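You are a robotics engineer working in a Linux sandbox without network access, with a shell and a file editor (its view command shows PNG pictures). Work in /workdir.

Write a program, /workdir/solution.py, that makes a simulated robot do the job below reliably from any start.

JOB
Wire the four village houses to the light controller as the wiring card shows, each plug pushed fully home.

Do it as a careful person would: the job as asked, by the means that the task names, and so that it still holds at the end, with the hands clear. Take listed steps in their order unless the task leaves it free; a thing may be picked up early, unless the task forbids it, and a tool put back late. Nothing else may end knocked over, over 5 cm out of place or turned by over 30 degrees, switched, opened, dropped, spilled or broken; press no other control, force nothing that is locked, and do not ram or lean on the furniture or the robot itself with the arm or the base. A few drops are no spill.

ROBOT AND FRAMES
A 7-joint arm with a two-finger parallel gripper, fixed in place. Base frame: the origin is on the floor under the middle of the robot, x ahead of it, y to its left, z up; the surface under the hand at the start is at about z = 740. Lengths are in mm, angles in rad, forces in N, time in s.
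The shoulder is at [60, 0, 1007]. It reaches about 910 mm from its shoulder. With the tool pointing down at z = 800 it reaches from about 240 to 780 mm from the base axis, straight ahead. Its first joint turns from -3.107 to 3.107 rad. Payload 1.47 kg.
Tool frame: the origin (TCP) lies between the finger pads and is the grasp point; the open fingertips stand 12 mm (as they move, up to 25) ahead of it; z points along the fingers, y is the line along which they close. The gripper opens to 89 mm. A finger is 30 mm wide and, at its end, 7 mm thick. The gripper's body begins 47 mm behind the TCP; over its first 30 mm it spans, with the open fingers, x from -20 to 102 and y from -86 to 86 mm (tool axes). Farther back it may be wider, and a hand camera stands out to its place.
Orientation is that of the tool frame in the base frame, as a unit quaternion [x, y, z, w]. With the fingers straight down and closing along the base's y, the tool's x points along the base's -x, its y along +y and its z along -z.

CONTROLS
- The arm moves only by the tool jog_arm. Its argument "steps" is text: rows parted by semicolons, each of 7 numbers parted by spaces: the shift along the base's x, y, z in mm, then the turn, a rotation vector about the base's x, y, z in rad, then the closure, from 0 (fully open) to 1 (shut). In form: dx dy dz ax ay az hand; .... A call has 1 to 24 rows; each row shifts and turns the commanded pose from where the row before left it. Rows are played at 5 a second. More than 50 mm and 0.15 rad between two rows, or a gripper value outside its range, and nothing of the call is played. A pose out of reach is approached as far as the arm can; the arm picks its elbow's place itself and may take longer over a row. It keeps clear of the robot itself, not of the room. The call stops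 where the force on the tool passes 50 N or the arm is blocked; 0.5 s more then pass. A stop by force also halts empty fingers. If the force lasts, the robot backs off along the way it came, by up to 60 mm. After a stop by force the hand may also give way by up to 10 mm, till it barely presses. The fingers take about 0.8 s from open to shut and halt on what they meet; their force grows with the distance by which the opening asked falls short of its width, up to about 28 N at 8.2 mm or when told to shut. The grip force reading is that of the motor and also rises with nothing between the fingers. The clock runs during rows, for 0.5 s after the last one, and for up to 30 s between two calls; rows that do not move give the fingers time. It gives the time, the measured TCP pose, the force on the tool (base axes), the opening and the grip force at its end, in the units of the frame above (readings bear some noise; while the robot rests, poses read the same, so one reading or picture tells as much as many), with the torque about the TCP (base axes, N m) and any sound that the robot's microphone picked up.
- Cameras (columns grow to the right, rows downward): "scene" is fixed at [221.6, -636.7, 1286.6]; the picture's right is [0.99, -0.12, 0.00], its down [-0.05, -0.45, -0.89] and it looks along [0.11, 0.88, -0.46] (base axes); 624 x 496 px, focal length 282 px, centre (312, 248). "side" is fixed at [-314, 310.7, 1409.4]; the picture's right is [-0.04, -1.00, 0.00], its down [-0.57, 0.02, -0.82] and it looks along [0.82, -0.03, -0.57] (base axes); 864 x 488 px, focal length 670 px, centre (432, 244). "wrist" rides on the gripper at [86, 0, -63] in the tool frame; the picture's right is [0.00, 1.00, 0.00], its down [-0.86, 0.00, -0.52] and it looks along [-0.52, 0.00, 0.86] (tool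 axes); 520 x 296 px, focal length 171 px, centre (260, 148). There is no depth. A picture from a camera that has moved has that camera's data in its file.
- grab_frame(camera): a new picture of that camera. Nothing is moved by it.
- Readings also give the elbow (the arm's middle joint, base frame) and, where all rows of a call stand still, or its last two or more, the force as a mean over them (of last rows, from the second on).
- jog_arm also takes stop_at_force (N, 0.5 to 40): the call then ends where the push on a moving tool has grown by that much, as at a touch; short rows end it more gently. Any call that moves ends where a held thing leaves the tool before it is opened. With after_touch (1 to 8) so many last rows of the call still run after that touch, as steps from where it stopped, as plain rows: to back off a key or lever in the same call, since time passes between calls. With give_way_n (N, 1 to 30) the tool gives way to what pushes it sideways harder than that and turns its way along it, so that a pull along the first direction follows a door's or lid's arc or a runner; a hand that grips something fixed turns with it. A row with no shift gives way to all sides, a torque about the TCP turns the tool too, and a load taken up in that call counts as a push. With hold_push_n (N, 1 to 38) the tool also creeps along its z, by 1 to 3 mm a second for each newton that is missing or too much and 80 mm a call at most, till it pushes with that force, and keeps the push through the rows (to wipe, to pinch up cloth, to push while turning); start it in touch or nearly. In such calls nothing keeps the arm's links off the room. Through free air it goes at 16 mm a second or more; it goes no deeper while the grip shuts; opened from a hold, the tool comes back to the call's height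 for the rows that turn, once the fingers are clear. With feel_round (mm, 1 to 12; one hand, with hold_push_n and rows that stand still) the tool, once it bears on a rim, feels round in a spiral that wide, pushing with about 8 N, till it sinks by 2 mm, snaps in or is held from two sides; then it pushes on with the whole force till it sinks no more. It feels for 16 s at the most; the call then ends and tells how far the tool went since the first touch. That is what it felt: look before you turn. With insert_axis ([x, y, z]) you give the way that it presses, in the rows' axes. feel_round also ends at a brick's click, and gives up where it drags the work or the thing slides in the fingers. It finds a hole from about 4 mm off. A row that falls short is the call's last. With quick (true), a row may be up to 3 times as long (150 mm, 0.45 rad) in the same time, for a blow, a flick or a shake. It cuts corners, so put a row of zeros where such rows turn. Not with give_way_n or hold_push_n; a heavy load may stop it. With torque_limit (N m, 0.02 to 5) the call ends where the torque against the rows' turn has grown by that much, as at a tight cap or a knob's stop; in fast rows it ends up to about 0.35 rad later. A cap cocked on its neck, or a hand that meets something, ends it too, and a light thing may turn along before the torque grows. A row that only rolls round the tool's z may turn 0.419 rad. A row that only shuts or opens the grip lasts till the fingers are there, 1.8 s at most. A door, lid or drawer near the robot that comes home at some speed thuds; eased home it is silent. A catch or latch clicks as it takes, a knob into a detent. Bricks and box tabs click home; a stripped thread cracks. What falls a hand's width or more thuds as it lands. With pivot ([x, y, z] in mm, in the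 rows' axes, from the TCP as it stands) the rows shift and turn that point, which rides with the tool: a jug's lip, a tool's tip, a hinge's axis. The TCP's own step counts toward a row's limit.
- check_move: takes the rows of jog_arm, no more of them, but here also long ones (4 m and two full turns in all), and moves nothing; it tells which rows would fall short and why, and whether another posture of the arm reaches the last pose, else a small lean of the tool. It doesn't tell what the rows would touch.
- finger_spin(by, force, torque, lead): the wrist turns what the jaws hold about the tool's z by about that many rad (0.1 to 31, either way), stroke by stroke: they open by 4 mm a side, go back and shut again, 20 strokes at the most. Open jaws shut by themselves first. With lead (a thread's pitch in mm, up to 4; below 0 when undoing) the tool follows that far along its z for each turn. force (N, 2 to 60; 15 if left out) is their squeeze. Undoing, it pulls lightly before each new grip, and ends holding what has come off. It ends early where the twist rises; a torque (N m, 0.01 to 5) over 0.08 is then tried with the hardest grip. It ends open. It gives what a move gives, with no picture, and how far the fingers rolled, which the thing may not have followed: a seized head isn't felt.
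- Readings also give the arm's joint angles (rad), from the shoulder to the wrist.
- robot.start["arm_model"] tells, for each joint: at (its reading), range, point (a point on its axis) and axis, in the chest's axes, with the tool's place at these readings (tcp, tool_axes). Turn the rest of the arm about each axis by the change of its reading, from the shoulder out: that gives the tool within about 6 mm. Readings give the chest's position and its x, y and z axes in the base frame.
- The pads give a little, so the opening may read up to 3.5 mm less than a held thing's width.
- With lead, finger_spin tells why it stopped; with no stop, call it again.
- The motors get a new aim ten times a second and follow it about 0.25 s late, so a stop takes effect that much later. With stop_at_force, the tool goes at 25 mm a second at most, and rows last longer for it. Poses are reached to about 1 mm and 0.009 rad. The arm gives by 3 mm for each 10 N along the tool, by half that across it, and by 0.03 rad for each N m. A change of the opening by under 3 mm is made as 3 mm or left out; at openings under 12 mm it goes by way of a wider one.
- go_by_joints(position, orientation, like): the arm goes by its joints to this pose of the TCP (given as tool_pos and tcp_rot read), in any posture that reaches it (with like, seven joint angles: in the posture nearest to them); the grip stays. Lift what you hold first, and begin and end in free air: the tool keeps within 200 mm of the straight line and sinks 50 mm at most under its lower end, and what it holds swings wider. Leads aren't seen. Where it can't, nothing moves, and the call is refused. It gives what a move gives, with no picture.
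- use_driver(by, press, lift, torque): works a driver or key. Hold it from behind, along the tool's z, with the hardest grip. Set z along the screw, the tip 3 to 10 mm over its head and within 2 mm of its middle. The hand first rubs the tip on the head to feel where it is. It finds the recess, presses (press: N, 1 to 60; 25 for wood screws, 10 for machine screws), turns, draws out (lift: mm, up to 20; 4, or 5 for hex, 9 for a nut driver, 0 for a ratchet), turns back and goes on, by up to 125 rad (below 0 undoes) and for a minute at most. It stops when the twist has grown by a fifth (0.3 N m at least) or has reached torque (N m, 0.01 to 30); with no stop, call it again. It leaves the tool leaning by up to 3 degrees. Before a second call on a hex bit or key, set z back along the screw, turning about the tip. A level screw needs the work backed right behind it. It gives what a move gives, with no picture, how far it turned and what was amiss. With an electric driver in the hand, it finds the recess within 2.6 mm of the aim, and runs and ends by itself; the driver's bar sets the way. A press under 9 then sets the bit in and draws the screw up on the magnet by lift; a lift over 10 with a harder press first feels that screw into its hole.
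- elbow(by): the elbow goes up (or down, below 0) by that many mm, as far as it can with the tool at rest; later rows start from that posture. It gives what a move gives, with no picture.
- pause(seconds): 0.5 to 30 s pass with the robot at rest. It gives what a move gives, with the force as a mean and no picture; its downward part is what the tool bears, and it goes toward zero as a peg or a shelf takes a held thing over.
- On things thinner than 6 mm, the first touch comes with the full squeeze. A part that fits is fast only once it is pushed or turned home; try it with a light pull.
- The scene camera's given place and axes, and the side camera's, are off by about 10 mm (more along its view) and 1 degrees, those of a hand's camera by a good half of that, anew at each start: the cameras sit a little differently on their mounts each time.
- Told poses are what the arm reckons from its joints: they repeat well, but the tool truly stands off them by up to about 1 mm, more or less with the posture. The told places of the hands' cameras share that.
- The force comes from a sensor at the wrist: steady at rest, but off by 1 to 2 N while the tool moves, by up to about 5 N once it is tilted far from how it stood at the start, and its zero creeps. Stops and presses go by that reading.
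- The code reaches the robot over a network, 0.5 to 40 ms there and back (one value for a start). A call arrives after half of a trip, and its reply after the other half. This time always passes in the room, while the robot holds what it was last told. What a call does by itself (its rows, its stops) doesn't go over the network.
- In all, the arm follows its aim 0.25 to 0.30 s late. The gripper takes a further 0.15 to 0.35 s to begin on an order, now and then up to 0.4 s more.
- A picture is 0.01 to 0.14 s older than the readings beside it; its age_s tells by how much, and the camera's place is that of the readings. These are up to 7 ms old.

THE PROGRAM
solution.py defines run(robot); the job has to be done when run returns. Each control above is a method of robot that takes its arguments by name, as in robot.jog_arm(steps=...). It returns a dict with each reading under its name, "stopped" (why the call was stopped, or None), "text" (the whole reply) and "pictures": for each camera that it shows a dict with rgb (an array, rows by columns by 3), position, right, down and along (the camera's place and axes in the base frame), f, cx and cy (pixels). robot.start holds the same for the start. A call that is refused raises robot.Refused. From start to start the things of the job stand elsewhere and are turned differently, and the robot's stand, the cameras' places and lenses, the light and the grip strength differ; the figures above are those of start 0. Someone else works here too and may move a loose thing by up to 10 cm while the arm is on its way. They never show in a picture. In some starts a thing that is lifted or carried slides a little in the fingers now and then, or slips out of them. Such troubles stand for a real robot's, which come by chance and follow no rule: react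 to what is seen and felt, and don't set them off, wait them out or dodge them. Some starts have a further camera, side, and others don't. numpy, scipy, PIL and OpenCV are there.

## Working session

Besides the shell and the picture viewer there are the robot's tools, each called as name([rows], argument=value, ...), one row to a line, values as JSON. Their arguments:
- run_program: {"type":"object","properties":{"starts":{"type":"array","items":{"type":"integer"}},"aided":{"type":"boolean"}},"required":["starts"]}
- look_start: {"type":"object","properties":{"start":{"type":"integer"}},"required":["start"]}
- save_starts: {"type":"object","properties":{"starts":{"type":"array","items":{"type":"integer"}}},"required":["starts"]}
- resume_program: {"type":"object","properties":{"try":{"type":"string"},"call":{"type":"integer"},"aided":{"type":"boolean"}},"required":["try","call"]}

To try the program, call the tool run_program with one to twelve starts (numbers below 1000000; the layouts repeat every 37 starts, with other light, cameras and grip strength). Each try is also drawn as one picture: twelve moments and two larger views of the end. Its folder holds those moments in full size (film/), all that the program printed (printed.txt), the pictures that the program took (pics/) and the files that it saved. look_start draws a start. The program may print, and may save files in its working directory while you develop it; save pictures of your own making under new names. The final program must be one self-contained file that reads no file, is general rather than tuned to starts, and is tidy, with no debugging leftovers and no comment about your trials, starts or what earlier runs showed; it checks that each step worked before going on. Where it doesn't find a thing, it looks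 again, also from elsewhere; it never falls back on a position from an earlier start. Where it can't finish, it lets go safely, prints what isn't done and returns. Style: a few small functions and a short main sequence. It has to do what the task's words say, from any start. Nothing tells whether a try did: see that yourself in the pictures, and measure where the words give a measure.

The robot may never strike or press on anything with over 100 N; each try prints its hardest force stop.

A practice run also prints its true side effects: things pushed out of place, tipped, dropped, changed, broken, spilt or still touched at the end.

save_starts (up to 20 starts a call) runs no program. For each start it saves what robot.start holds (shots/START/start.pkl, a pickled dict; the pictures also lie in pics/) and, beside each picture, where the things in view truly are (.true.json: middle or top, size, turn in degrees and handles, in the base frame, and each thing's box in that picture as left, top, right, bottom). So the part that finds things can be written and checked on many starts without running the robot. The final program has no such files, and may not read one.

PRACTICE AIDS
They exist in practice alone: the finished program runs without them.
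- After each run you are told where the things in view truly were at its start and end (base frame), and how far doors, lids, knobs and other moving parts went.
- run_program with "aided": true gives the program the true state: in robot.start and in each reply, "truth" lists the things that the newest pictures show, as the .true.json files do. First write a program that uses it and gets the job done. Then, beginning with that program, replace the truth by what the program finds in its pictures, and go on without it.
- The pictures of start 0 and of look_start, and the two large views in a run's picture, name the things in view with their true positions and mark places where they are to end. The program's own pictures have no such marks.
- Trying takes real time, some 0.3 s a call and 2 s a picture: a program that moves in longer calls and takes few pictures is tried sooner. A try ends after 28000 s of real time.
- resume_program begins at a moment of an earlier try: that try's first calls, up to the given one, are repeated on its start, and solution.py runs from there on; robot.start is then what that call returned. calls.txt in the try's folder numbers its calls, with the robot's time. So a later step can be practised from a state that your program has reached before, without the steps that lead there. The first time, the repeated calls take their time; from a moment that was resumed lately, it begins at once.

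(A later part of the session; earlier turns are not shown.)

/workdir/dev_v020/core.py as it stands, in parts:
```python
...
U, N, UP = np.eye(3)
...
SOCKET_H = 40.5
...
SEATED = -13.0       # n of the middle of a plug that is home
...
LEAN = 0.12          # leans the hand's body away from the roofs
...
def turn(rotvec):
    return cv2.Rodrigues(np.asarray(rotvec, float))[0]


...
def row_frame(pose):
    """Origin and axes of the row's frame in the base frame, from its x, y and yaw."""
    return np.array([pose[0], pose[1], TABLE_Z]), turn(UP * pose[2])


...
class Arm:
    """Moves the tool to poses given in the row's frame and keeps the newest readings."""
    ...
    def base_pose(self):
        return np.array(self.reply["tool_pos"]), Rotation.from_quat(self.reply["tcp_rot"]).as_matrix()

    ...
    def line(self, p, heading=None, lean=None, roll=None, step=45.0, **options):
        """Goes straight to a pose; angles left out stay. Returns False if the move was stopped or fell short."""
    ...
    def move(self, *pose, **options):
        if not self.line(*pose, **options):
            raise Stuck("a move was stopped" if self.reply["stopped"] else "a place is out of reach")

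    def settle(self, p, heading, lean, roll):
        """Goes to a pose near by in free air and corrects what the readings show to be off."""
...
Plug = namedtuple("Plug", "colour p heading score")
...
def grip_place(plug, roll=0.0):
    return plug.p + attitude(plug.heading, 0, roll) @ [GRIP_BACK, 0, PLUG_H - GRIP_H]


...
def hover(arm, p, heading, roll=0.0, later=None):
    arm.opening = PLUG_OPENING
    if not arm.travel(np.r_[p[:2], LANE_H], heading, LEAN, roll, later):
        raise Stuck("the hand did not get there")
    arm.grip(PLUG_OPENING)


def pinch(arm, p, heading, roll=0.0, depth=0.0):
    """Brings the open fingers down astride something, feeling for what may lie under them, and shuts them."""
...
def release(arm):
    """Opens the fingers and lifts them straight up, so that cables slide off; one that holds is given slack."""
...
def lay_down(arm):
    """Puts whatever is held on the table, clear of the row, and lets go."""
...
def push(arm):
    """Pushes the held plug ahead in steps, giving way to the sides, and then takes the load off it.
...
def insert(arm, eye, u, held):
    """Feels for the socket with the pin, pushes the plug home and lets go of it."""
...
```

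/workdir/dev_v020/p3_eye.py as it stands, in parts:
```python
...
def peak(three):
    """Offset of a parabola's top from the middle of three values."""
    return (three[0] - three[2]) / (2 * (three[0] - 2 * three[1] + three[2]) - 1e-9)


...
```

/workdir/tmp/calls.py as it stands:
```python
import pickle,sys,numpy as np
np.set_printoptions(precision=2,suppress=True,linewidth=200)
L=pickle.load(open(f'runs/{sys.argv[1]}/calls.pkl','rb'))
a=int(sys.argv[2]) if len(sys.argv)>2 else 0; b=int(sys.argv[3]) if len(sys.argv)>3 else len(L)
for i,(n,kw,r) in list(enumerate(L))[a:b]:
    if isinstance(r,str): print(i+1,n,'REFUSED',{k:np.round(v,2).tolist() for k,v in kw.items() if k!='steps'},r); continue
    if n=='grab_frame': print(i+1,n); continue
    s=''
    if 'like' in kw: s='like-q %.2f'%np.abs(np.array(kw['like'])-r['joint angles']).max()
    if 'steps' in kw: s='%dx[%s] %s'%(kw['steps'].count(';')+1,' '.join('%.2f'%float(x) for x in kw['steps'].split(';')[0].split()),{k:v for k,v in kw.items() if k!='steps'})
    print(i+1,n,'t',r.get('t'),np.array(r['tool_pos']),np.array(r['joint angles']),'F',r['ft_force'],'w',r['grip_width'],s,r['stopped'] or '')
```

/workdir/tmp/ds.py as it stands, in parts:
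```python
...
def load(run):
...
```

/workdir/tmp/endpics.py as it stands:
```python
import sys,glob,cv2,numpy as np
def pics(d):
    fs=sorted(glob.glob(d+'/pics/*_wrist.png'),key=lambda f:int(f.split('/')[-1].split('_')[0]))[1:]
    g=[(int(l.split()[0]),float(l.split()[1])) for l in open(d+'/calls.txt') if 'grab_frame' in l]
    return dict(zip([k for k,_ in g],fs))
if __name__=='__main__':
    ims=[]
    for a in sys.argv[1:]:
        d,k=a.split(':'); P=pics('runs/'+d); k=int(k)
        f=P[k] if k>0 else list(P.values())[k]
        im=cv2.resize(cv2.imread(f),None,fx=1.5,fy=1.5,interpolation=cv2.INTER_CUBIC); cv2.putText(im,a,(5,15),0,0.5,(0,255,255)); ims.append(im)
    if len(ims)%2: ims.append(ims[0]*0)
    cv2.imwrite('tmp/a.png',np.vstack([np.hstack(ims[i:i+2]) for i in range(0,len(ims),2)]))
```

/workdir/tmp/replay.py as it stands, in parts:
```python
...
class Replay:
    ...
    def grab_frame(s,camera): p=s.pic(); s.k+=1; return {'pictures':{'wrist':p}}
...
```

run_program(starts=[108,147])

```text
start 108: the program ran to its end; ended at 1146 s after 642 calls; force stops 0; side effects: none; picture: runs/022_start108/film.png
truly, at the start (base frame, mm): white lead middle [310.0, 448.0, 743.0]; white plug middle [408.0, 331.0, 746.0], turned 52.0 degrees; white plug middle [437.0, 364.0, 746.0], turned 45.0 degrees; green lead middle [570.0, 64.0, 742.0]; green plug middle [453.0, 162.0, 746.0], turned 42.0 degrees; green plug middle [485.0, 192.0, 746.0], turned 42.0 degrees; red lead middle [341.0, 488.0, 743.0]; red plug middle [471.0, 410.0, 746.0], turned 66.0 degrees; red plug middle [490.0, 449.0, 746.0], turned 67.0 degrees; blue lead middle [693.0, 181.0, 742.0]; blue plug middle [589.0, 280.0, 746.0], turned 54.0 degrees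; blue plug middle [615.0, 315.0, 746.0], turned 54.0 degrees
truly, at the end (base frame, mm): white lead middle [410.0, 480.0, 756.0]; white plug middle [519.0, 438.0, 780.0], turned 135.0 degrees; white plug middle [338.0, 619.0, 780.0], turned -45.0 degrees; green lead middle [432.0, 388.0, 760.0]; green plug middle [420.0, 537.0, 780.0], turned -45.0 degrees; green plug middle [584.0, 373.0, 780.0], turned -45.0 degrees; red lead middle [477.0, 300.0, 755.0]; red plug middle [650.0, 307.0, 780.0], turned 135.0 degrees; red plug middle [486.0, 471.0, 780.0], turned 134.0 degrees; blue lead middle [592.0, 222.0, 759.0]; blue plug middle [732.0, 225.0, 780.0], turned -45.0 degrees; blue plug middle [551.0, 406.0, 780.0], turned 135.0 degrees
red lead: the fingers missed the cable
red lead: the fingers missed the cable
All eight plugs are home.
real s 2473 calls 642

start 147: the program ran to its end; ended at 1069 s after 659 calls; force stops 1, the hardest at 64 N; side effects: none; picture: runs/022_start147/film.png
truly, at the start (base frame, mm): white lead middle [282.0, 110.0, 742.0]; white plug middle [319.0, -38.0, 746.0], turned 22.0 degrees; white plug middle [360.0, -21.0, 746.0], turned 22.0 degrees; green lead middle [381.0, -407.0, 742.0]; green plug middle [336.0, -261.0, 746.0], turned 9.0 degrees; green plug middle [379.0, -254.0, 746.0], turned 9.0 degrees; red lead middle [485.0, 75.0, 742.0]; red plug middle [458.0, -67.0, 746.0], turned -19.0 degrees; red plug middle [500.0, -81.0, 746.0], turned -19.0 degrees; blue lead middle [453.0, -269.0, 742.0]; blue plug middle [359.0, -149.0, 746.0], turned 30.0 degrees; blue plug middle [397.0, -127.0, 746.0], turned 29.0 degrees; wiring card middle [799.0, -22.0, 917.0], turned -87.0 degrees
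truly, at the end (base frame, mm): white lead middle [403.0, 50.0, 761.0]; white plug middle [527.0, 198.0, 780.0], turned 91.0 degrees; white plug middle [527.0, -57.0, 780.0], turned 89.0 degrees; green lead middle [407.0, -76.0, 754.0]; green plug middle [527.0, 82.0, 780.0], turned -88.0 degrees; green plug middle [526.0, -149.0, 780.0], turned -90.0 degrees; red lead middle [423.0, -139.0, 756.0]; red plug middle [526.0, -243.0, 780.0], turned 89.0 degrees; red plug middle [527.0, -11.0, 780.0], turned 90.0 degrees; blue lead middle [440.0, -185.0, 762.0]; blue plug middle [526.0, -103.0, 779.0], turned -92.0 degrees; blue plug middle [526.0, -358.0, 780.0], turned -91.0 degrees
blue lead: the plug did not go into its socket
blue lead: something lies under the fingers
All eight plugs are home.
real s 2201 calls 659
```

```bash
cd /workdir && grep -n -E "stiff|blocked|TEST|FAST|pull " runs/022_start147/log.txt | head -30; python3 - <<'E'
import pickle
L=pickle.load(open('runs/022_start147/calls.pkl','rb'))
for i,(n,kw,r) in enumerate(L):
    if not isinstance(r,str) and n!='grab_frame' and r['stopped'] and 'stop_at_force' not in kw: print(i+1,r['t'],r['stopped'],r['text'][:400])
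E
```

```text
70:outcome blocked 0 0
77:outcome blocked 0 3
84:outcome blocked 0 -3
97:outcome stiff 0 6
332 527.5 stopped in row 10: the force on the tool passed its limit at 64 N (the readings are from after the stop); the commanded pose is now the measured one t: 527.5
tool_pos: [395.8, 223.6, 910.6]
tcp_rot: [0.763, -0.63, 0.113, 0.085]
ft_force: [6.2, -13.6, -5.2]
moment: [-0.07, -0.35, 0.74]
grip_width: 80.7
grasp_force: 0.0
joint angles: [0.173, -0.065, 0.536, 2.267, -0.25, 1.072, 2.222]
elbow: [81.1, 30.9, 1302.2]
joints allow a turn about the tool's z of: [0.698, -5.236]
chest position: [0.2, -0.4, 1007.0]
chest axes: [[1.0, 0.0, -0.0002], [0.0, 1
```

```bash
cd /workdir && python3 tmp/calls.py 022_start147 284 345 | cut -c1-215; sed -n 60,112p runs/022_start147/log.txt | cut -c1-200
```

```text
285 jog_arm t 429.0 [340.  315.  913.5] [-0.88 -0.56  1.64  2.06  0.35  1.28  2.15] F [0.2, -0.6, 0.3] w 88.8 13x[-5.02 13.41 4.15 0.00 0.01 -0.12 0.00] {} 
286 grab_frame
287 jog_arm t 431.9 [ 349.5   21.7 1019.3] [-0.35 -0.69  0.32  2.45  0.21  1.36  1.43] F [0.2, -0.5, -0.2] w 88.8 7x[1.43 -42.04 15.20 0.04 -0.00 0.00 0.00] {} 
288 go_by_joints t 433.0 [ 349.4   21.2 1020.1] [ 0.05 -0.66  0.02  2.46  0.02  1.33  1.63] F [0.3, -0.2, -0.1] w 88.8 like-q 0.46 
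289 jog_arm t 434.3 [338.2  96.1 913.5] [ 0.07 -0.47  0.43  2.61 -0.09  1.1   2.07] F [-0.2, -0.3, 0.1] w 88.8 3x[-3.57 24.68 -35.49 -0.10 0.00 -0.00 0.00] {} 
290 grab_frame
291 elbow t 435.4 [338.7  95.4 913.5] [ 0.44 -0.43  0.07  2.61 -0.26  1.13  2.21] F [0.2, -0.3, 0.0] w 88.8  
292 jog_arm t 437.2 [ 337.3 -124.8  912.7] [ 0.11 -0.62 -0.34  2.75 -0.58  1.01  1.72] F [0.0, 0.0, -0.1] w 88.8 5x[-0.13 -44.03 0.02 0.00 -0.00 0.00 0.00] {} 
293 grab_frame
294 elbow t 438.2 [ 338.5 -123.9  913.6] [-0.15 -0.58 -0.09  2.76 -0.43  0.94  1.59] F [0.2, -0.3, -0.1] w 88.8  
295 jog_arm t 439.8 [ 336.9 -346.8  913.2] [-0.34 -0.17 -0.49  2.43 -0.45  0.69  1.08] F [0.0, -0.3, -0.4] w 88.8 5x[-0.21 -44.17 0.00 -0.00 0.00 -0.00 0.00] {} 
296 grab_frame
297 elbow t 440.6 [ 337.2 -345.7  913.1] [-0.34 -0.17 -0.48  2.44 -0.46  0.68  1.08] F [0.1, -0.4, -0.2] w 88.8  
298 jog_arm t 447.9 [ 311.4 -298.3  844.9] [-0.18  0.01 -0.67  2.4  -0.04  0.85 -0.32] F [0.4, -0.5, 0.1] w 21.6 9x[-2.82 5.25 -7.57 0.05 0.00 0.12 0.75] {} 
299 jog_arm t 449.1 [ 311.5 -298.2  844.9] [-0.18  0.01 -0.67  2.4  -0.04  0.85 -0.32] F [0.4, -0.4, 0.1] w 21.6 3x[0.00 0.00 0.00 0.00 0.00 0.00 0.75] {} 
300 jog_arm t 450.0 [ 311.5 -298.7  781.1] [-0.21  0.2  -0.63  2.43  0.14  0.67 -0.45] F [0.3, -0.5, 0.4] w 21.6 2x[0.00 0.00 -32.00 0.00 0.00 0.00 0.75] {} 
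301 jog_arm t 452.3 [ 311.5 -298.5  766.7] [-0.23  0.25 -0.61  2.44  0.18  0.62 -0.48] F [0.2, 0.2, 1.1] w 21.6 8x[0.00 0.00 -2.25 0.00 0.00 -0.00 0.75] {'stop_at_force': 4} stopped in row 8: the force on the tool c
302 jog_arm t 453.8 [ 311.5 -298.5  766.7] [-0.23  0.25 -0.61  2.44  0.18  0.62 -0.48] F [0.4, -0.2, 0.1] w 2.8 3x[0.00 0.00 0.00 0.00 0.00 0.00 1.00] {} 
303 jog_arm t 456.5 [ 311.8 -298.3  819.6] [-0.19  0.08 -0.67  2.42  0.02  0.77 -0.36] F [0.5, -0.3, -0.2] w 2.8 2x[0.14 0.04 26.65 -0.00 -0.00 -0.00 1.00] {'stop_at_force': 7.0} 
304 jog_arm t 465.1 [344.1 -98.5 819.5] [ 0.01 -0.23 -0.37  2.72 -0.09  0.75  0.23] F [0.3, -0.2, 0.1] w 2.8 5x[6.43 39.87 0.00 -0.00 0.00 0.00 1.00] {'stop_at_force': 7.0} 
305 jog_arm t 468.2 [344.4 -98.9 770.5] [ 0.04 -0.05 -0.39  2.75  0.01  0.55  0.15] F [0.8, -0.2, 0.6] w 2.8 13x[0.00 0.00 -3.77 -0.00 0.00 0.00 1.00] {'stop_at_force': 4} 
306 jog_arm t 469.8 [344.6 -98.8 770.7] [ 0.04 -0.05 -0.39  2.75  0.01  0.55  0.15] F [1.1, 0.0, 0.9] w 21.6 3x[0.00 0.00 0.00 0.00 0.00 0.00 0.75] {} 
307 jog_arm t 475.9 [343.2 -98.8 909. ] [ 0.01 -0.45 -0.35  2.6  -0.13  1.08  0.28] F [0.4, -0.3, -0.5] w 22.1 4x[-0.07 -0.13 34.75 -0.00 0.00 -0.00 0.75] {'stop_at_force': 7.0} 
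308 jog_arm t 478.3 [ 387.4 -314.7  932.3] [-0.35 -0.13 -0.32  2.34 -0.4   0.78  1.16] F [-0.3, -0.5, -0.4] w 88.8 9x[4.88 -23.93 2.62 -0.03 -0.04 -0.12 0.00] {} 
309 grab_frame
310 elbow t 479.2 [ 387.3 -314.6  932.6] [-0.35 -0.14 -0.32  2.35 -0.4   0.78  1.17] F [0.1, -0.2, -0.2] w 88.8  
311 jog_arm t 480.7 [ 388.2 -114.3  934.1] [-0.18 -0.42  0.01  2.58 -0.36  0.96  1.61] F [0.0, -0.2, -0.2] w 88.8 5x[0.16 39.94 0.20 -0.00 -0.00 -0.00 0.00] {} 
312 grab_frame
313 jog_arm t 483.0 [389.1  83.8 933. ] [ 0.06 -0.33  0.33  2.46 -0.19  1.11  2.04] F [-0.1, -0.2, -0.1] w 88.8 5x[0.09 39.88 -0.10 0.00 0.00 -0.00 0.00] {} 
314 grab_frame
315 elbow t 483.9 [389.1  83.9 933. ] [ 0.06 -0.33  0.33  2.46 -0.19  1.11  2.04] F [0.0, -0.3, 0.0] w 88.8  
316 jog_arm t 485.4 [389.  285.4 933.6] [ 0.23  0.11  0.61  2.01 -0.27  1.28  2.53] F [0.0, -0.5, -0.1] w 88.8 5x[0.02 40.24 0.12 -0.00 -0.00 -0.00 0.00] {} 
317 grab_frame
318 elbow t 486.2 [389.  284.9 933.7] [ 0.23  0.11  0.61  2.01 -0.27  1.28  2.52] F [0.1, -0.2, 0.0] w 88.8  
319 jog_arm t 493.4 [323.1 -77.2 844.3] [ 0.04 -0.41 -0.35  2.78 -0.16  0.87  0.2 ] F [0.0, -0.3, 0.2] w 22.3 10x[-6.59 -36.24 -8.87 0.04 0.00 0.12 0.75] {} 
320 jog_arm t 495.3 [322.9 -76.2 844.3] [ 0.04 -0.41 -0.35  2.78 -0.16  0.87  0.2 ] F [0.1, -0.4, 0.3] w 22.3 3x[0.00 0.00 0.00 0.00 0.00 0.00 0.75] {} 
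321 jog_arm t 496.2 [323.4 -76.6 780.6] [ 0.07 -0.18 -0.39  2.83 -0.1   0.59  0.14] F [0.3, -0.4, 0.2] w 22.3 2x[0.00 0.00 -32.00 0.00 0.00 -0.00 0.75] {} 
322 jog_arm t 497.0 [323.4 -77.3 780.4] [ 0.07 -0.18 -0.39  2.84 -0.1   0.59  0.14] F [0.1, -0.1, 0.3] w 22.3 1x[-0.35 -0.88 0.40 -0.00 0.00 0.00 0.75] {} 
323 jog_arm t 497.7 [322.4 -77.4 781.4] [ 0.07 -0.18 -0.38  2.83 -0.12  0.6   0.17] F [0.2, 0.0, -0.1] w 22.3 1x[-0.35 -0.18 0.60 -0.00 0.00 -0.00 0.75] {} 
324 jog_arm t 498.5 [323.9 -77.  781.6] [ 0.07 -0.18 -0.39  2.83 -0.1   0.6   0.14] F [0.2, -0.3, 0.1] w 22.3 1x[0.65 -0.08 -0.40 0.01 -0.00 0.00 0.75] {} 
325 jog_arm t 500.6 [323.4 -77.6 768.2] [ 0.08 -0.12 -0.4   2.83 -0.07  0.54  0.12] F [-0.6, -0.4, 2.4] w 22.3 8x[0.01 0.01 -2.25 -0.00 -0.00 -0.00 0.75] {'stop_at_force': 4} stopped in row 8: the force on the tool 
326 jog_arm t 502.4 [323.3 -77.6 768.2] [ 0.08 -0.12 -0.4   2.83 -0.07  0.54  0.12] F [0.2, -0.3, 0.2] w 3.2 3x[0.00 0.00 0.00 0.00 0.00 0.00 1.00] {} 
327 jog_arm t 505.0 [323.2 -77.2 819.7] [ 0.04 -0.32 -0.36  2.8  -0.14  0.77  0.18] F [0.2, -0.2, 0.1] w 3.2 2x[-0.17 0.06 25.90 -0.00 -0.00 0.00 1.00] {'stop_at_force': 7.0} 
328 jog_arm t 512.7 [329.1 100.7 819.2] [ 0.34 -0.28 -0.03  2.79  0.11  0.73  0.59] F [0.2, -0.5, -0.2] w 3.2 4x[1.61 44.62 0.00 -0.00 0.00 0.00 1.00] {'stop_at_force': 7.0} 
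329 jog_arm t 515.8 [329.  100.5 770.1] [ 0.36 -0.09 -0.03  2.81  0.15  0.52  0.55] F [-0.1, -0.4, 0.2] w 3.2 13x[0.00 -0.00 -3.77 0.00 0.00 0.00 1.00] {'stop_at_force': 4} 
330 jog_arm t 518.0 [329.  100.5 770.2] [ 0.36 -0.1  -0.03  2.81  0.15  0.52  0.55] F [0.1, 0.0, 0.3] w 22.1 3x[0.00 0.00 0.00 0.00 0.00 0.00 0.75] {} 
331 jog_arm t 524.0 [329.  100.7 909.1] [ 0.34 -0.49 -0.04  2.66  0.07  1.07  0.64] F [0.2, -0.2, -0.3] w 22.1 4x[-0.05 -0.13 34.75 0.00 0.00 0.00 0.75] {'stop_at_force': 7.0} 
332 jog_arm t 527.5 [395.8 223.6 910.6] [ 0.17 -0.07  0.54  2.27 -0.25  1.07  2.22] F [6.2, -13.6, -5.2] w 80.7 10x[5.99 18.46 2.36 -0.02 -0.04 -0.12 0.00] {} stopped in row 10: the force on the tool passed its limi
333 grab_frame
334 elbow t 528.3 [396.7 222.3 910.6] [ 0.17 -0.07  0.53  2.27 -0.25  1.07  2.22] F [5.7, -12.1, -4.8] w 80.7  
335 jog_arm t 529.7 [386.5  90.5 937.7] [ 0.06 -0.34  0.35  2.45 -0.17  1.13  2.04] F [-0.2, -0.1, -0.4] w 88.8 4x[-2.01 -34.30 5.76 -0.01 0.00 -0.05 0.00] {} 
336 grab_frame
337 elbow t 530.5 [386.4  91.1 937.7] [ 0.06 -0.34  0.35  2.45 -0.17  1.13  2.04] F [-0.1, -0.2, -0.2] w 88.8  
338 jog_arm t 532.1 [ 388.  -115.4  933.9] [-0.18 -0.42  0.    2.58 -0.36  0.96  1.6 ] F [-0.1, 0.2, 0.1] w 88.8 5x[0.34 -41.20 -0.82 -0.00 -0.00 0.00 0.00] {} 
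339 grab_frame
340 jog_arm t 534.4 [ 387.8 -313.8  932.9] [-0.37 -0.14 -0.3   2.35 -0.41  0.78  1.18] F [0.0, -0.1, -0.2] w 88.8 5x[-0.09 -39.90 -0.06 -0.00 -0.00 0.00 0.00] {} 
341 grab_frame
342 jog_arm t 543.7 [380.1  78.3 844.9] [ 0.21 -0.23 -0.03  2.67  0.15  0.76  1.07] F [0.1, -0.3, 0.0] w 22.1 9x[-0.92 43.70 -9.77 0.05 0.00 0.06 0.75] {} 
343 jog_arm t 545.6 [380.1  78.4 844.9] [ 0.21 -0.23 -0.03  2.67  0.15  0.76  1.07] F [0.2, -0.2, -0.1] w 22.1 3x[0.00 0.00 0.00 0.00 0.00 0.00 0.75] {} 
344 jog_arm t 546.6 [379.5  78.  780.4] [ 0.23 -0.04 -0.03  2.71  0.23  0.52  1.  ] F [0.4, -0.3, -0.2] w 22.1 2x[0.00 -0.00 -32.00 -0.00 -0.00 0.00 0.75] {} 
345 jog_arm t 547.3 [378.9  80.4 781.7] [ 0.23 -0.04 -0.03  2.72  0.23  0.52  0.99] F [-0.1, -0.1, -0.2] w 22.1 1x[0.05 1.51 0.60 -0.00 -0.00 0.00 0.75] {} 
close 014_close b(120,-132,163|0.87)
gripped 12.90 [ 0.3  0.4 -0.2] [0.9 0.5 0.2] 26.20
turn by -1.27
inhand 015_inhand 12.90 [-0.449, 0.429, -0.302, 2.004, 0.333, 0.663, 2.161]
  push -32.92 [-0.2 -0.   0. ] 
  push -30.32 [-0.2 -1.6  2.1] 
  push -29.42 [ 0.  -3.8  2.1] 
  push -28.62 [-1.7 -7.6  4. ] 
  push -28.42 [ -1.8 -11.    2.6] 
  push -28.32 [ -3.6 -16.3   4.7] 
outcome blocked 0 0
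  push -33.12 [-0.1 -0.3 -0.3] 
  push -30.42 [ 0.2 -0.3 -1.7] 
  push -29.12 [-1.3 -3.6 -0.3] 
  push -28.62 [-3.2 -9.2  1.5] 
  push -28.22 [ -2.7 -12.3   2.2] 
  push -28.12 [ -3.  -16.3   2.6] 
outcome blocked 0 3
  push -32.92 [ 0.2 -0.2 -0.1] 
  push -31.22 [ 0.1 -3.6  0.8] 
  push -31.12 [-0.7 -6.8  1.6] 
  push -30.92 [ -2.1 -11.7   3.2] 
  push -30.82 [ -1.7 -15.4   3.7] 
  push -30.62 [ -1.9 -19.9   4. ] 
outcome blocked 0 -3
  push -33.22 [-0.1 -0.2 -0.2] 
  push -31.02 [-0.4 -0.7 -0.1] 
  push -31.22 [-0.7 -5.1  0.5] 
  push -28.72 [ 0.3 -4.7 -2. ] 
  push -28.32 [ -2.5 -11.1   1.5] 
  push -28.02 [ -3.  -15.5   1.8] 
  push -27.92 [ -1.7 -19.    1.6] 
  push -27.72 [ -4.4 -24.7   4.5] 
  push -27.62 [ -3.3 -27.6   4. ] 
  push -27.32 [ -4.1 -32.1   4. ] 
  push -26.72 [ -2.1 -33.7   2.1] 
  push -19.92 [  0.2 -27.    0.1] 
outcome stiff 0 6
STUCK blue the plug did not go into its socket [271.8 -41.2  71.6] [0.9 0.1 0. ] 13.10 395.00
seats 016_seats [] [((-278.0, 'white'), None), ((-163.0, 'green'), None), ((-69.0, 'red'), np.int64(-13)), ((-23.0, 'white'), None), ((23.0, 'blue'), np.int64(-14)), ((69.0, 'green'), None), ((163.0, 
plan 017_plan b(274,-128,61|0.91) w(-40,-221,22|0.93) w(-56,-180,21|0.85) g(183,-204,-172|0.92) g(176,-161,-171|0.93) 440.60
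PULL blue True [ 274.  -127.7] [ 219.5 -226.6   27. ] -2.07 116 [  20. -195.]
gripped 2.80 [ 0.1 -0.3 -0.3] [0.2 0.4 0.1] 25.60
plan 018_plan b(109,-129,31|0.86) w(-57,-181,22|0.91) w(-41,-222,21|0.91) g(182,-204,-169|0.90) g(175,-160,-170|0.91) 486.20
PULL blue True [ 118.4 -116.7] [  -1.5 -216.    27. ] -1.93 168 [-180. -210.]
gripped 3.20 [0.1 0.3 1.2] [0.3 0.2 0.2] 25.50
plan 019_plan b(-224,-207,21|0.73) b(-255,-227,10|0.67) b(-288,-235,-2|0.68) w(-95,-199,54|0.81) g(183,-204,-169|0.90) g(177,-160,-170|0.92) 534.40
PULL blue True [-224.  -206.9] [-158.7 -159.9   27. ] 3.72 320 [  60. -135.]
STUCK blue something lies under the fingers [-158.1 -159.1   37.1] [0.3 0.3 0.5] 22.10 550.20
seats 020_seats [] [((-278.0, 'white'), None), ((-163.0, 'green'), None), ((-69.0, 'red'), np.int64(-14)), ((-23.0, 'white'), None), ((23.0, 'blue'), np.int64(-14)), ((69.0, 'green'), None), ((163.0, 
plan 021_plan b(-165,-179,177|0.92) w(-95,-195,54|0.77) g(183,-202,-169|0.92) g(176,-159,-171|0.92) 581.70
GO green [ 176.2 -158.5    6.4] 69.00
close 022_close g(175,-161,-170|0.87)
```

```bash
cd /workdir && python3 tmp/endpics.py 022_start147:317 022_start147:333 022_start147:336 022_start147:339; cat dev/rec.py; cat tmp/replay.py
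```

```text
"""Development wrapper: records calls and the truth, and hides the truth from the program."""
import pickle, time, traceback
class Rec:
    def __init__(s,robot):
        s._r=robot; s.Refused=robot.Refused; s.log=[]; s.truths=[]; s.truth=robot.start.get('truth')
        s.start={k:v for k,v in robot.start.items() if k!='truth'}; s.t0=time.time()
    def __getattr__(s,name):
        f=getattr(s._r,name)
        def call(**kw):
            t0=time.time()
            try: r=f(**kw)
            except s.Refused as e:
                s.log.append((name,kw,str(e))); raise
            r['real']=time.time()-t0
            if 'truth' in r:
                s.truth=r['truth']
                if name=='grab_frame': s.truths.append(r['truth'])
            s.log.append((name,kw,{k:v for k,v in r.items() if k!='pictures'}))
            return {k:v for k,v in r.items() if k!='truth'}
        return call
    def save(s):
        pickle.dump(s.log,open('calls.pkl','wb')); print('real s',round(time.time()-s.t0),'calls',len(s.log))
import pickle,json,numpy as np,cv2
class Replay:
    class Refused(Exception): pass
    def __init__(s,d):
        s.d=d; s.L=pickle.load(open(d+'/calls.pkl','rb')); s.g=[i for i,c in enumerate(s.L) if c[0]=='grab_frame']; s.k=0
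        import glob,re; s.files=sorted(glob.glob(d+'/pics/*_wrist.png'),key=lambda f:int(f.split('/')[-1].split('_')[0]))[1:]; assert len(s.files)==len(s.g),(len(s.files),len(s.g))
        s.start=dict(s.state(),pictures={'wrist':s.pic()})
    def state(s):
        i=s.g[s.k]
        while s.L[i][0]=='grab_frame' or isinstance(s.L[i][2],str): i-=1
        return dict(s.L[i][2],stopped=None,text='')
    def pic(s):
        b=s.files[s.k][:-4]; p=json.load(open(b+'.json')); p['rgb']=np.ascontiguousarray(cv2.imread(b+'.png')[:,:,::-1]); return p
    def grab_frame(s,camera): p=s.pic(); s.k+=1; return {'pictures':{'wrist':p}}
    def jog_arm(s,**kw): return s.state()
    elbow=go_by_joints=jog_arm
```

View /workdir/tmp/a.png

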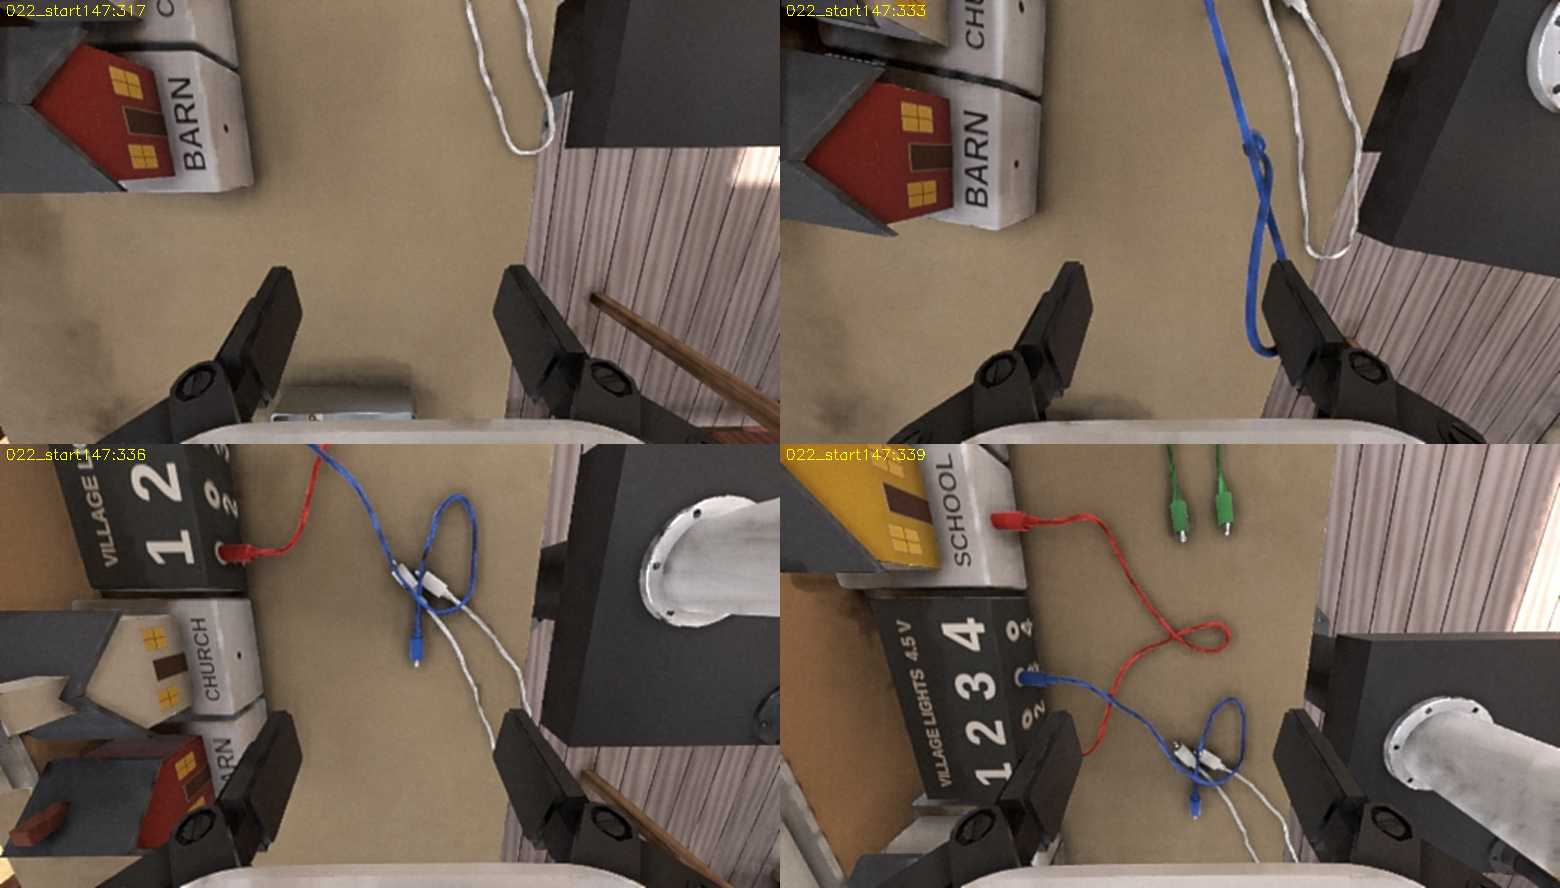

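```bash
cd /workdir && cat > tmp/hook.py <<'E'
import pickle,glob,sys,numpy as np
n=0
for d in sorted(sum((glob.glob(f'runs/{p}_start*') for p in sys.argv[1:]),[])):
    try: L=pickle.load(open(d+'/calls.pkl','rb'))
    except Exception: continue
    n+=1
    for i,(name,kw,r) in enumerate(L):
        if isinstance(r,str) or name!='jog_arm': continue
        rows=np.array([[float(x) for x in s.split()] for s in kw['steps'].split(';')])
        c=rows[-1,6]; F=np.linalg.norm(r['ft_force']); h=r['tool_pos'][2]-740
        if c<0.9 and h>80 and (F>2.5 or (r['stopped'] and 'reach' not in r['stopped'])):
            print(d[5:],i+1,'t',r['t'],'h %.0f'%h,'F %.1f'%F,'w',r['grip_width'],'guarded' if 'stop_at_force' in kw else 'FREE',(r['stopped'] or '')[:70])
print(n,'tries')
E
python3 tmp/hook.py 016 017 018 019 020 022 | cut -c1-150 | head -50
python3 - <<'E'
import glob,re,collections
C=collections.Counter(); peak=[]
for f in sorted(glob.glob('/workdir/runs/0[12][789012]_start*/log.txt')):
    if int(f.split('/')[3][:3])<17: continue
    seq=[];cur=[]
    for l in open(f):
        if l.startswith('inhand'):
            if seq: C[' '.join(s[0] for s in seq)]+=1
            if len(seq)>1 or (seq and seq[0][0]!='h'): print(f.split('/')[3],seq)
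            seq=[]
        if l.startswith('  push'):
            v=[float(x) for x in re.findall(r'-?\d+\.\d*',l)]; cur.append((v[0],-v[2],'SNAP' in l))
        if l.startswith('outcome'):
            seq.append((l.split()[1][0],round(cur[-1][0],1),round(max(c[1] for c in cur))))
            if seq[-1][0]=='h':
                k=[c[2] for c in cur].index(True); peak.append(max([0]+[c[1] for c in cur[:k]]))
            cur=[]
    if seq: C[' '.join(s[0] for s in seq)]+=1
    if len(seq)>1 or (seq and seq[0][0]!='h'): print(f.split('/')[3],seq)
import numpy as np
print(C); print(np.percentile(peak,[5,25,50,75,90,95,99,100]))
E
```

```text
016_start82 130 t 207.6 h 134 F 12.5 w 63.3 FREE stopped in row 5: the force on the tool passed its limit at 61 N (the 
016_start82 132 t 209.0 h 132 F 28.7 w 84.7 FREE 
017_start87 20 t 29.8 h 371 F 3.7 w 88.8 FREE 
017_start87 434 t 681.0 h 193 F 2.5 w 88.8 FREE 
017_start87 467 t 733.5 h 194 F 2.7 w 88.8 FREE 
017_start87 623 t 972.7 h 185 F 2.7 w 88.8 FREE 
017_start87 625 t 974.3 h 193 F 3.0 w 88.8 FREE 
017_start87 628 t 977.5 h 193 F 2.9 w 88.8 FREE 
017_start87 631 t 980.0 h 194 F 2.9 w 88.8 FREE 
017_start87 775 t 1185.6 h 124 F 2.6 w 22.4 FREE 
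017_start87 838 t 1278.9 h 106 F 2.5 w 22.0 FREE 
017_start87 850 t 1309.0 h 186 F 3.2 w 88.8 FREE 
017_start87 853 t 1311.3 h 193 F 3.1 w 88.8 FREE 
017_start87 856 t 1313.8 h 193 F 3.1 w 88.8 FREE 
017_start87 859 t 1317.0 h 194 F 3.0 w 88.8 FREE 
017_start87 1014 t 1549.4 h 121 F 2.6 w 88.8 FREE 
017_start87 1030 t 1566.8 h 194 F 2.5 w 88.8 FREE 
017_start87 1032 t 1568.2 h 193 F 2.5 w 88.8 FREE 
017_start87 1376 t 2103.1 h 120 F 2.5 w 88.8 FREE 
017_start87 1380 t 2106.5 h 121 F 2.6 w 88.8 FREE 
017_start87 1428 t 2175.7 h 121 F 2.5 w 88.8 FREE 
017_start87 1446 t 2192.8 h 193 F 2.5 w 88.8 FREE 
017_start87 1468 t 2233.6 h 194 F 2.8 w 88.8 FREE 
017_start87 1471 t 2236.1 h 193 F 2.7 w 88.8 FREE 
017_start87 1474 t 2238.7 h 194 F 2.6 w 88.8 FREE 
017_start87 1510 t 2303.2 h 121 F 2.5 w 88.8 FREE 
017_start87 1518 t 2309.5 h 120 F 2.5 w 88.8 FREE 
017_start87 1573 t 2381.2 h 119 F 2.7 w 88.8 FREE 
017_start87 1575 t 2383.6 h 120 F 2.7 w 88.8 FREE 
017_start87 1616 t 2437.7 h 106 F 3.0 w 22.4 FREE 
017_start87 1673 t 2534.3 h 120 F 2.5 w 88.8 FREE 
017_start87 1677 t 2538.3 h 120 F 2.5 w 88.8 FREE 
017_start87 1756 t 2654.8 h 194 F 2.8 w 88.8 FREE 
017_start87 1759 t 2657.2 h 192 F 2.5 w 88.8 FREE 
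017_start87 1762 t 2659.7 h 193 F 2.9 w 88.8 FREE 
017_start87 1793 t 2718.0 h 119 F 2.5 w 88.8 FREE 
017_start87 1797 t 2721.4 h 120 F 2.9 w 88.8 FREE 
017_start87 1798 t 2723.8 h 120 F 2.7 w 88.8 FREE 
017_start87 1845 t 2794.1 h 120 F 2.5 w 88.8 FREE 
017_start87 1899 t 2876.2 h 193 F 2.7 w 88.8 FREE 
017_start87 1937 t 2934.6 h 119 F 2.7 w 88.8 FREE 
017_start87 1938 t 2935.5 h 118 F 2.7 w 88.8 FREE 
017_start87 1942 t 2939.8 h 119 F 2.6 w 88.8 FREE 
017_start87 1948 t 2946.9 h 119 F 2.6 w 88.8 FREE 
017_start87 1974 t 2984.8 h 143 F 2.7 w 21.6 guarded 
017_start97 419 t 695.4 h 112 F 5.5 w 22.0 guarded stopped in row 3: the force on the tool changed by as much as was aske
018_start394 545 t 829.8 h 194 F 2.6 w 89.0 FREE 
018_start417 442 t 696.4 h 133 F 3.7 w 22.4 guarded stopped in row 4: the force on the tool changed by as much as was aske
018_start458 20 t 24.5 h 370 F 3.3 w 88.9 FREE 
018_start458 95 t 138.3 h 119 F 2.7 w 88.9 FREE 
017_start75 [('b', -17.4, 22), ('b', -17.2, 22), ('b', -19.9, 21), ('b', -19.8, 17), ('b', -19.6, 20), ('b', -16.9, 20)]
017_start85 [('b', -23.8, 41), ('b', -23.8, 17), ('h', -14.2, 21)]
018_start536 [('b', -19.7, 20), ('b', -19.6, 20), ('h', -10.2, 20)]
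018_start694 [('b', -18.6, 19), ('b', -18.6, 20), ('b', -18.6, 19), ('b', -18.3, 18), ('b', -18.5, 18), ('b', -18.7, 18)]
019_start109 [('b', -32.9, 20), ('b', -32.9, 21), ('b', -29.9, 16), ('b', -33.0, 20), ('b', -32.8, 21), ('b', -33.1, 20)]
019_start85 [('b', -33.2, 17), ('b', -33.2, 17), ('b', -33.2, 18), ('b', -33.3, 19), ('h', -23.8, 29)]
020_start106 [('b', -22.2, 18)]
020_start111 [('b', -27.9, 20), ('s', -17.6, 35)]
022_start147 [('b', -28.3, 16), ('b', -28.1, 16), ('b', -30.6, 20), ('s', -19.9, 34)]
Counter({'h': 378, 'b b b b b b': 3, 'b b h': 2, 'b b b b h': 1, 'b': 1, 'b s': 1, 'b b b s': 1})
[ 8.1  11.3  14.6  18.3  20.6  21.8  31.88 37.3 ]
```

```bash
cd /workdir && python3 - <<'E'
L=[l.split() for l in open('runs/021_start147/calls.txt')]
t=[float(l[1]) for l in L]
# runs of short jogs
i=0
while i<len(L):
    j=i
    while j<len(L) and L[j][3]=='jog_arm' and j>0 and t[j]-t[j-1]<1.45: j+=1
    if j-i>=9: print(i+1,j,t[i],' '.join('%.1f'%(t[k]-t[k-1]) for k in range(i-3,min(j+6,len(L)))))
    i=j+1
E
cat shots/0/pics/000_wrist.true.json 2>/dev/null | head -c 600; ls shots | head -3; python3 - <<'E'
import pickle
L=pickle.load(open('/workdir/runs/022_start147/calls.pkl','rb'))
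import re,collections
C=collections.Counter()
for n,kw,r in L:
    if isinstance(r,str): continue
    for l in r['text'].split('\n'):
        if re.search('sound|heard|snap|click|thud',l): C[l[:120]]+=1
print(C)
print([k for k in L[5][2]])
E
```

```text
51 63 82.7 5.8 2.7 3.6 0.8 0.7 0.7 0.7 1.2 0.7 0.7 0.8 0.7 0.7 0.8 0.7 0.9 2.0 4.7 1.7 3.1 0.0 0.8
113 125 193.7 5.3 4.8 4.9 0.7 0.7 0.8 0.7 1.1 0.8 0.7 0.7 0.7 0.8 0.7 0.7 1.2 2.3 4.7 1.7 3.1 0.0 3.0
152 165 251.7 3.7 3.9 3.6 0.8 0.7 0.7 0.8 1.1 0.7 0.8 0.7 0.7 0.7 0.8 0.7 0.7 1.0 2.6 4.7 1.6 3.3 0.0 1.7
329 340 552.9 3.7 5.3 3.6 0.9 0.7 0.8 0.7 1.3 0.7 0.8 0.7 0.7 0.8 0.7 0.9 2.6 4.8 1.7 3.1 0.0 1.6
367 376 617.2 3.6 14.0 3.6 0.7 1.1 0.8 0.7 0.7 0.8 0.7 0.7 0.8 0.9 2.4 4.7 2.3 3.4 0.0 3.0
427 440 729.0 5.3 2.1 3.7 0.7 0.7 1.2 0.7 0.7 0.8 0.7 0.7 0.7 0.8 0.7 0.8 0.7 0.9 1.5 1.7 4.5 1.7 5.3 0.8
523 535 879.7 3.6 6.0 3.7 0.7 0.7 0.7 1.2 0.7 0.7 0.8 0.7 0.7 0.8 0.7 0.7 0.9 2.0 4.7 1.6 3.2 0.0 0.9
564 576 946.6 0.7 14.1 3.8 0.9 0.8 0.7 1.1 0.8 0.7 0.7 0.7 0.8 0.7 0.7 0.8 0.9 2.0 4.7 1.6 5.4 0.7 0.7
{"time_s": 0.0, "things": [{"name": "white lead", "centre": [332.0, 421.0, 742.0], "corners": [[412.0, 315.0, 746.0], [442.0, 347.0, 746.0], [262.0, 510.0, 742.0], [238.0, 487.0, 742.0]], "top_z": 746.0, "box": [312, 38, 412, 127]}, {"name": "white plug", "centre": [427.0, 300.0, 746.0], "size": [14.0, 14.0, 46.0], "yaw": 46.0, "tilt": 90, "foot_top_z": [737.0, 756.0], "box": [299, 115, 313, 128]}, {"name": "white plug", "centre": [457.0, 333.0, 746.0], "size": [14.0, 14.0, 46.0], "yaw": 46.0, "tilt": 90, "foot_top_z": [737.0, 756.0], "box": [309, 126, 323, 138]}, {"name": "green lead", "centr0
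1
10
Counter({'heard: snap': 8})
['stopped', 'text', 'taken', 'real']
```

```bash
cd /workdir && cat > dev/x3.py <<'E'
import numpy as np, core
from core import *
np.set_printoptions(precision=1,suppress=True,linewidth=200)
def probe(robot):
    arm=Arm(robot); p=arm.base_pose()[0]
    yaw,u,colour=(-np.pi/4,-69,'red') if p[1]>200 else (-np.pi/2,-23,'white')
    axes=turn(UP*yaw); o=p+axes@[-u,41,0]; arm.origin,arm.axes=row_frame([o[0],o[1],yaw]); arm.opening=0
    out=open('log.txt','w')
    def show(tag):
        r=robot.grab_frame(camera='wrist'); T=r['truth']; T=T['things'] if isinstance(T,dict) else T
        P=[t for t in T if t['name']==colour+' plug']
        t=min(P,key=lambda t:np.linalg.norm(np.array(t['centre'])-arm.base_pose()[0]))
        print(tag,'tcp',arm.p,'F',arm.force,'w',arm.width,'| plug',(np.array(t['centre'])-arm.origin)@arm.axes,t['yaw'],t['tilt'],t['foot_top_z'],'SNAP'*('heard' in arm.reply['text']),arm.reply['stopped'] or '',file=out,flush=True)
    jog=arm.jog
    def logged(rows,**o):
        jog(rows,**o); show('  %dx%s'%(len(rows),np.round(rows[0][:3]@arm.axes,1)))
    arm.jog=logged; core.LOG=lambda *a:None
    front=arm.p; arm.reply=dict(arm.reply,text=''); show('start')
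    for aside, up in ((0, 0), (0, 3), (0, -3), (0, 6), (3, 1), (-3, 1)):
        if aside or up: arm.settle(front + aside * U + up * UP, np.pi / 2, LEAN, 0)
        outcome = push(arm); print('OUTCOME',outcome,file=out)
        if outcome == "home": return release(arm)
        arm.line(np.r_[arm.target[0], front[1], arm.target[2]], step=6)
        if outcome == "stiff": break
    print('LAY',file=out); lay_down(arm)
    print('PRESS',file=out)
    p = grip_place(Plug(colour, np.array([u, SEATED-2, SOCKET_H]), np.pi / 2, 1), 0)
    hover(arm,p,np.pi/2); pinch(arm,p,np.pi/2); rest=arm.force
    for k in range(9):
        arm.move(arm.target+2*N)
        if (rest-arm.force)[1]>30: break
    arm.move(arm.target-(rest-arm.force)[1]/2.2*N,step=6); release(arm)
E
cat > solution.py <<'E'
import sys; sys.path.insert(0,'/workdir/dev')
import x3
def run(robot): x3.probe(robot)
E
```

```text
(no output)
```

resume_program(try="021_start108", call=115, aided=true)

```text
start 108: the program ran to its end; ended at 246 s after 77 calls; force stops 0; side effects: none; picture: runs/023_start108/film.png
truly, at the start (base frame, mm): white lead middle [310.0, 448.0, 743.0]; white plug middle [408.0, 331.0, 746.0], turned 52.0 degrees; white plug middle [437.0, 364.0, 746.0], turned 45.0 degrees; green lead middle [570.0, 64.0, 742.0]; green plug middle [453.0, 162.0, 746.0], turned 42.0 degrees; green plug middle [485.0, 192.0, 746.0], turned 42.0 degrees; red lead middle [341.0, 488.0, 743.0]; red plug middle [471.0, 410.0, 746.0], turned 66.0 degrees; red plug middle [490.0, 449.0, 746.0], turned 67.0 degrees; blue lead middle [693.0, 181.0, 742.0]; blue plug middle [589.0, 280.0, 746.0], turned 54.0 degrees; blue plug middle [615.0, 315.0, 746.0], turned 54.0 degrees
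truly, at the end (base frame, mm): white lead middle [318.0, 425.0, 742.0]; white plug middle [395.0, 297.0, 746.0], turned 42.0 degrees; white plug middle [445.0, 330.0, 747.0], turned 43.0 degrees; green lead middle [570.0, 64.0, 742.0]; green plug middle [453.0, 162.0, 746.0], turned 42.0 degrees; green plug middle [485.0, 192.0, 746.0], turned 42.0 degrees; red lead middle [491.0, 362.0, 754.0]; red plug middle [650.0, 307.0, 780.0], turned 135.0 degrees; red plug middle [360.0, 406.0, 754.0], turned 95.0 degrees; blue lead middle [694.0, 183.0, 742.0]; blue plug middle [600.0, 292.0, 746.0], turned 48.0 degrees; blue plug middle [615.0, 315.0, 746.0], turned 54.0 degrees; wiring card middle [741.0, 611.0, 917.0], turned -39.0 degrees
```

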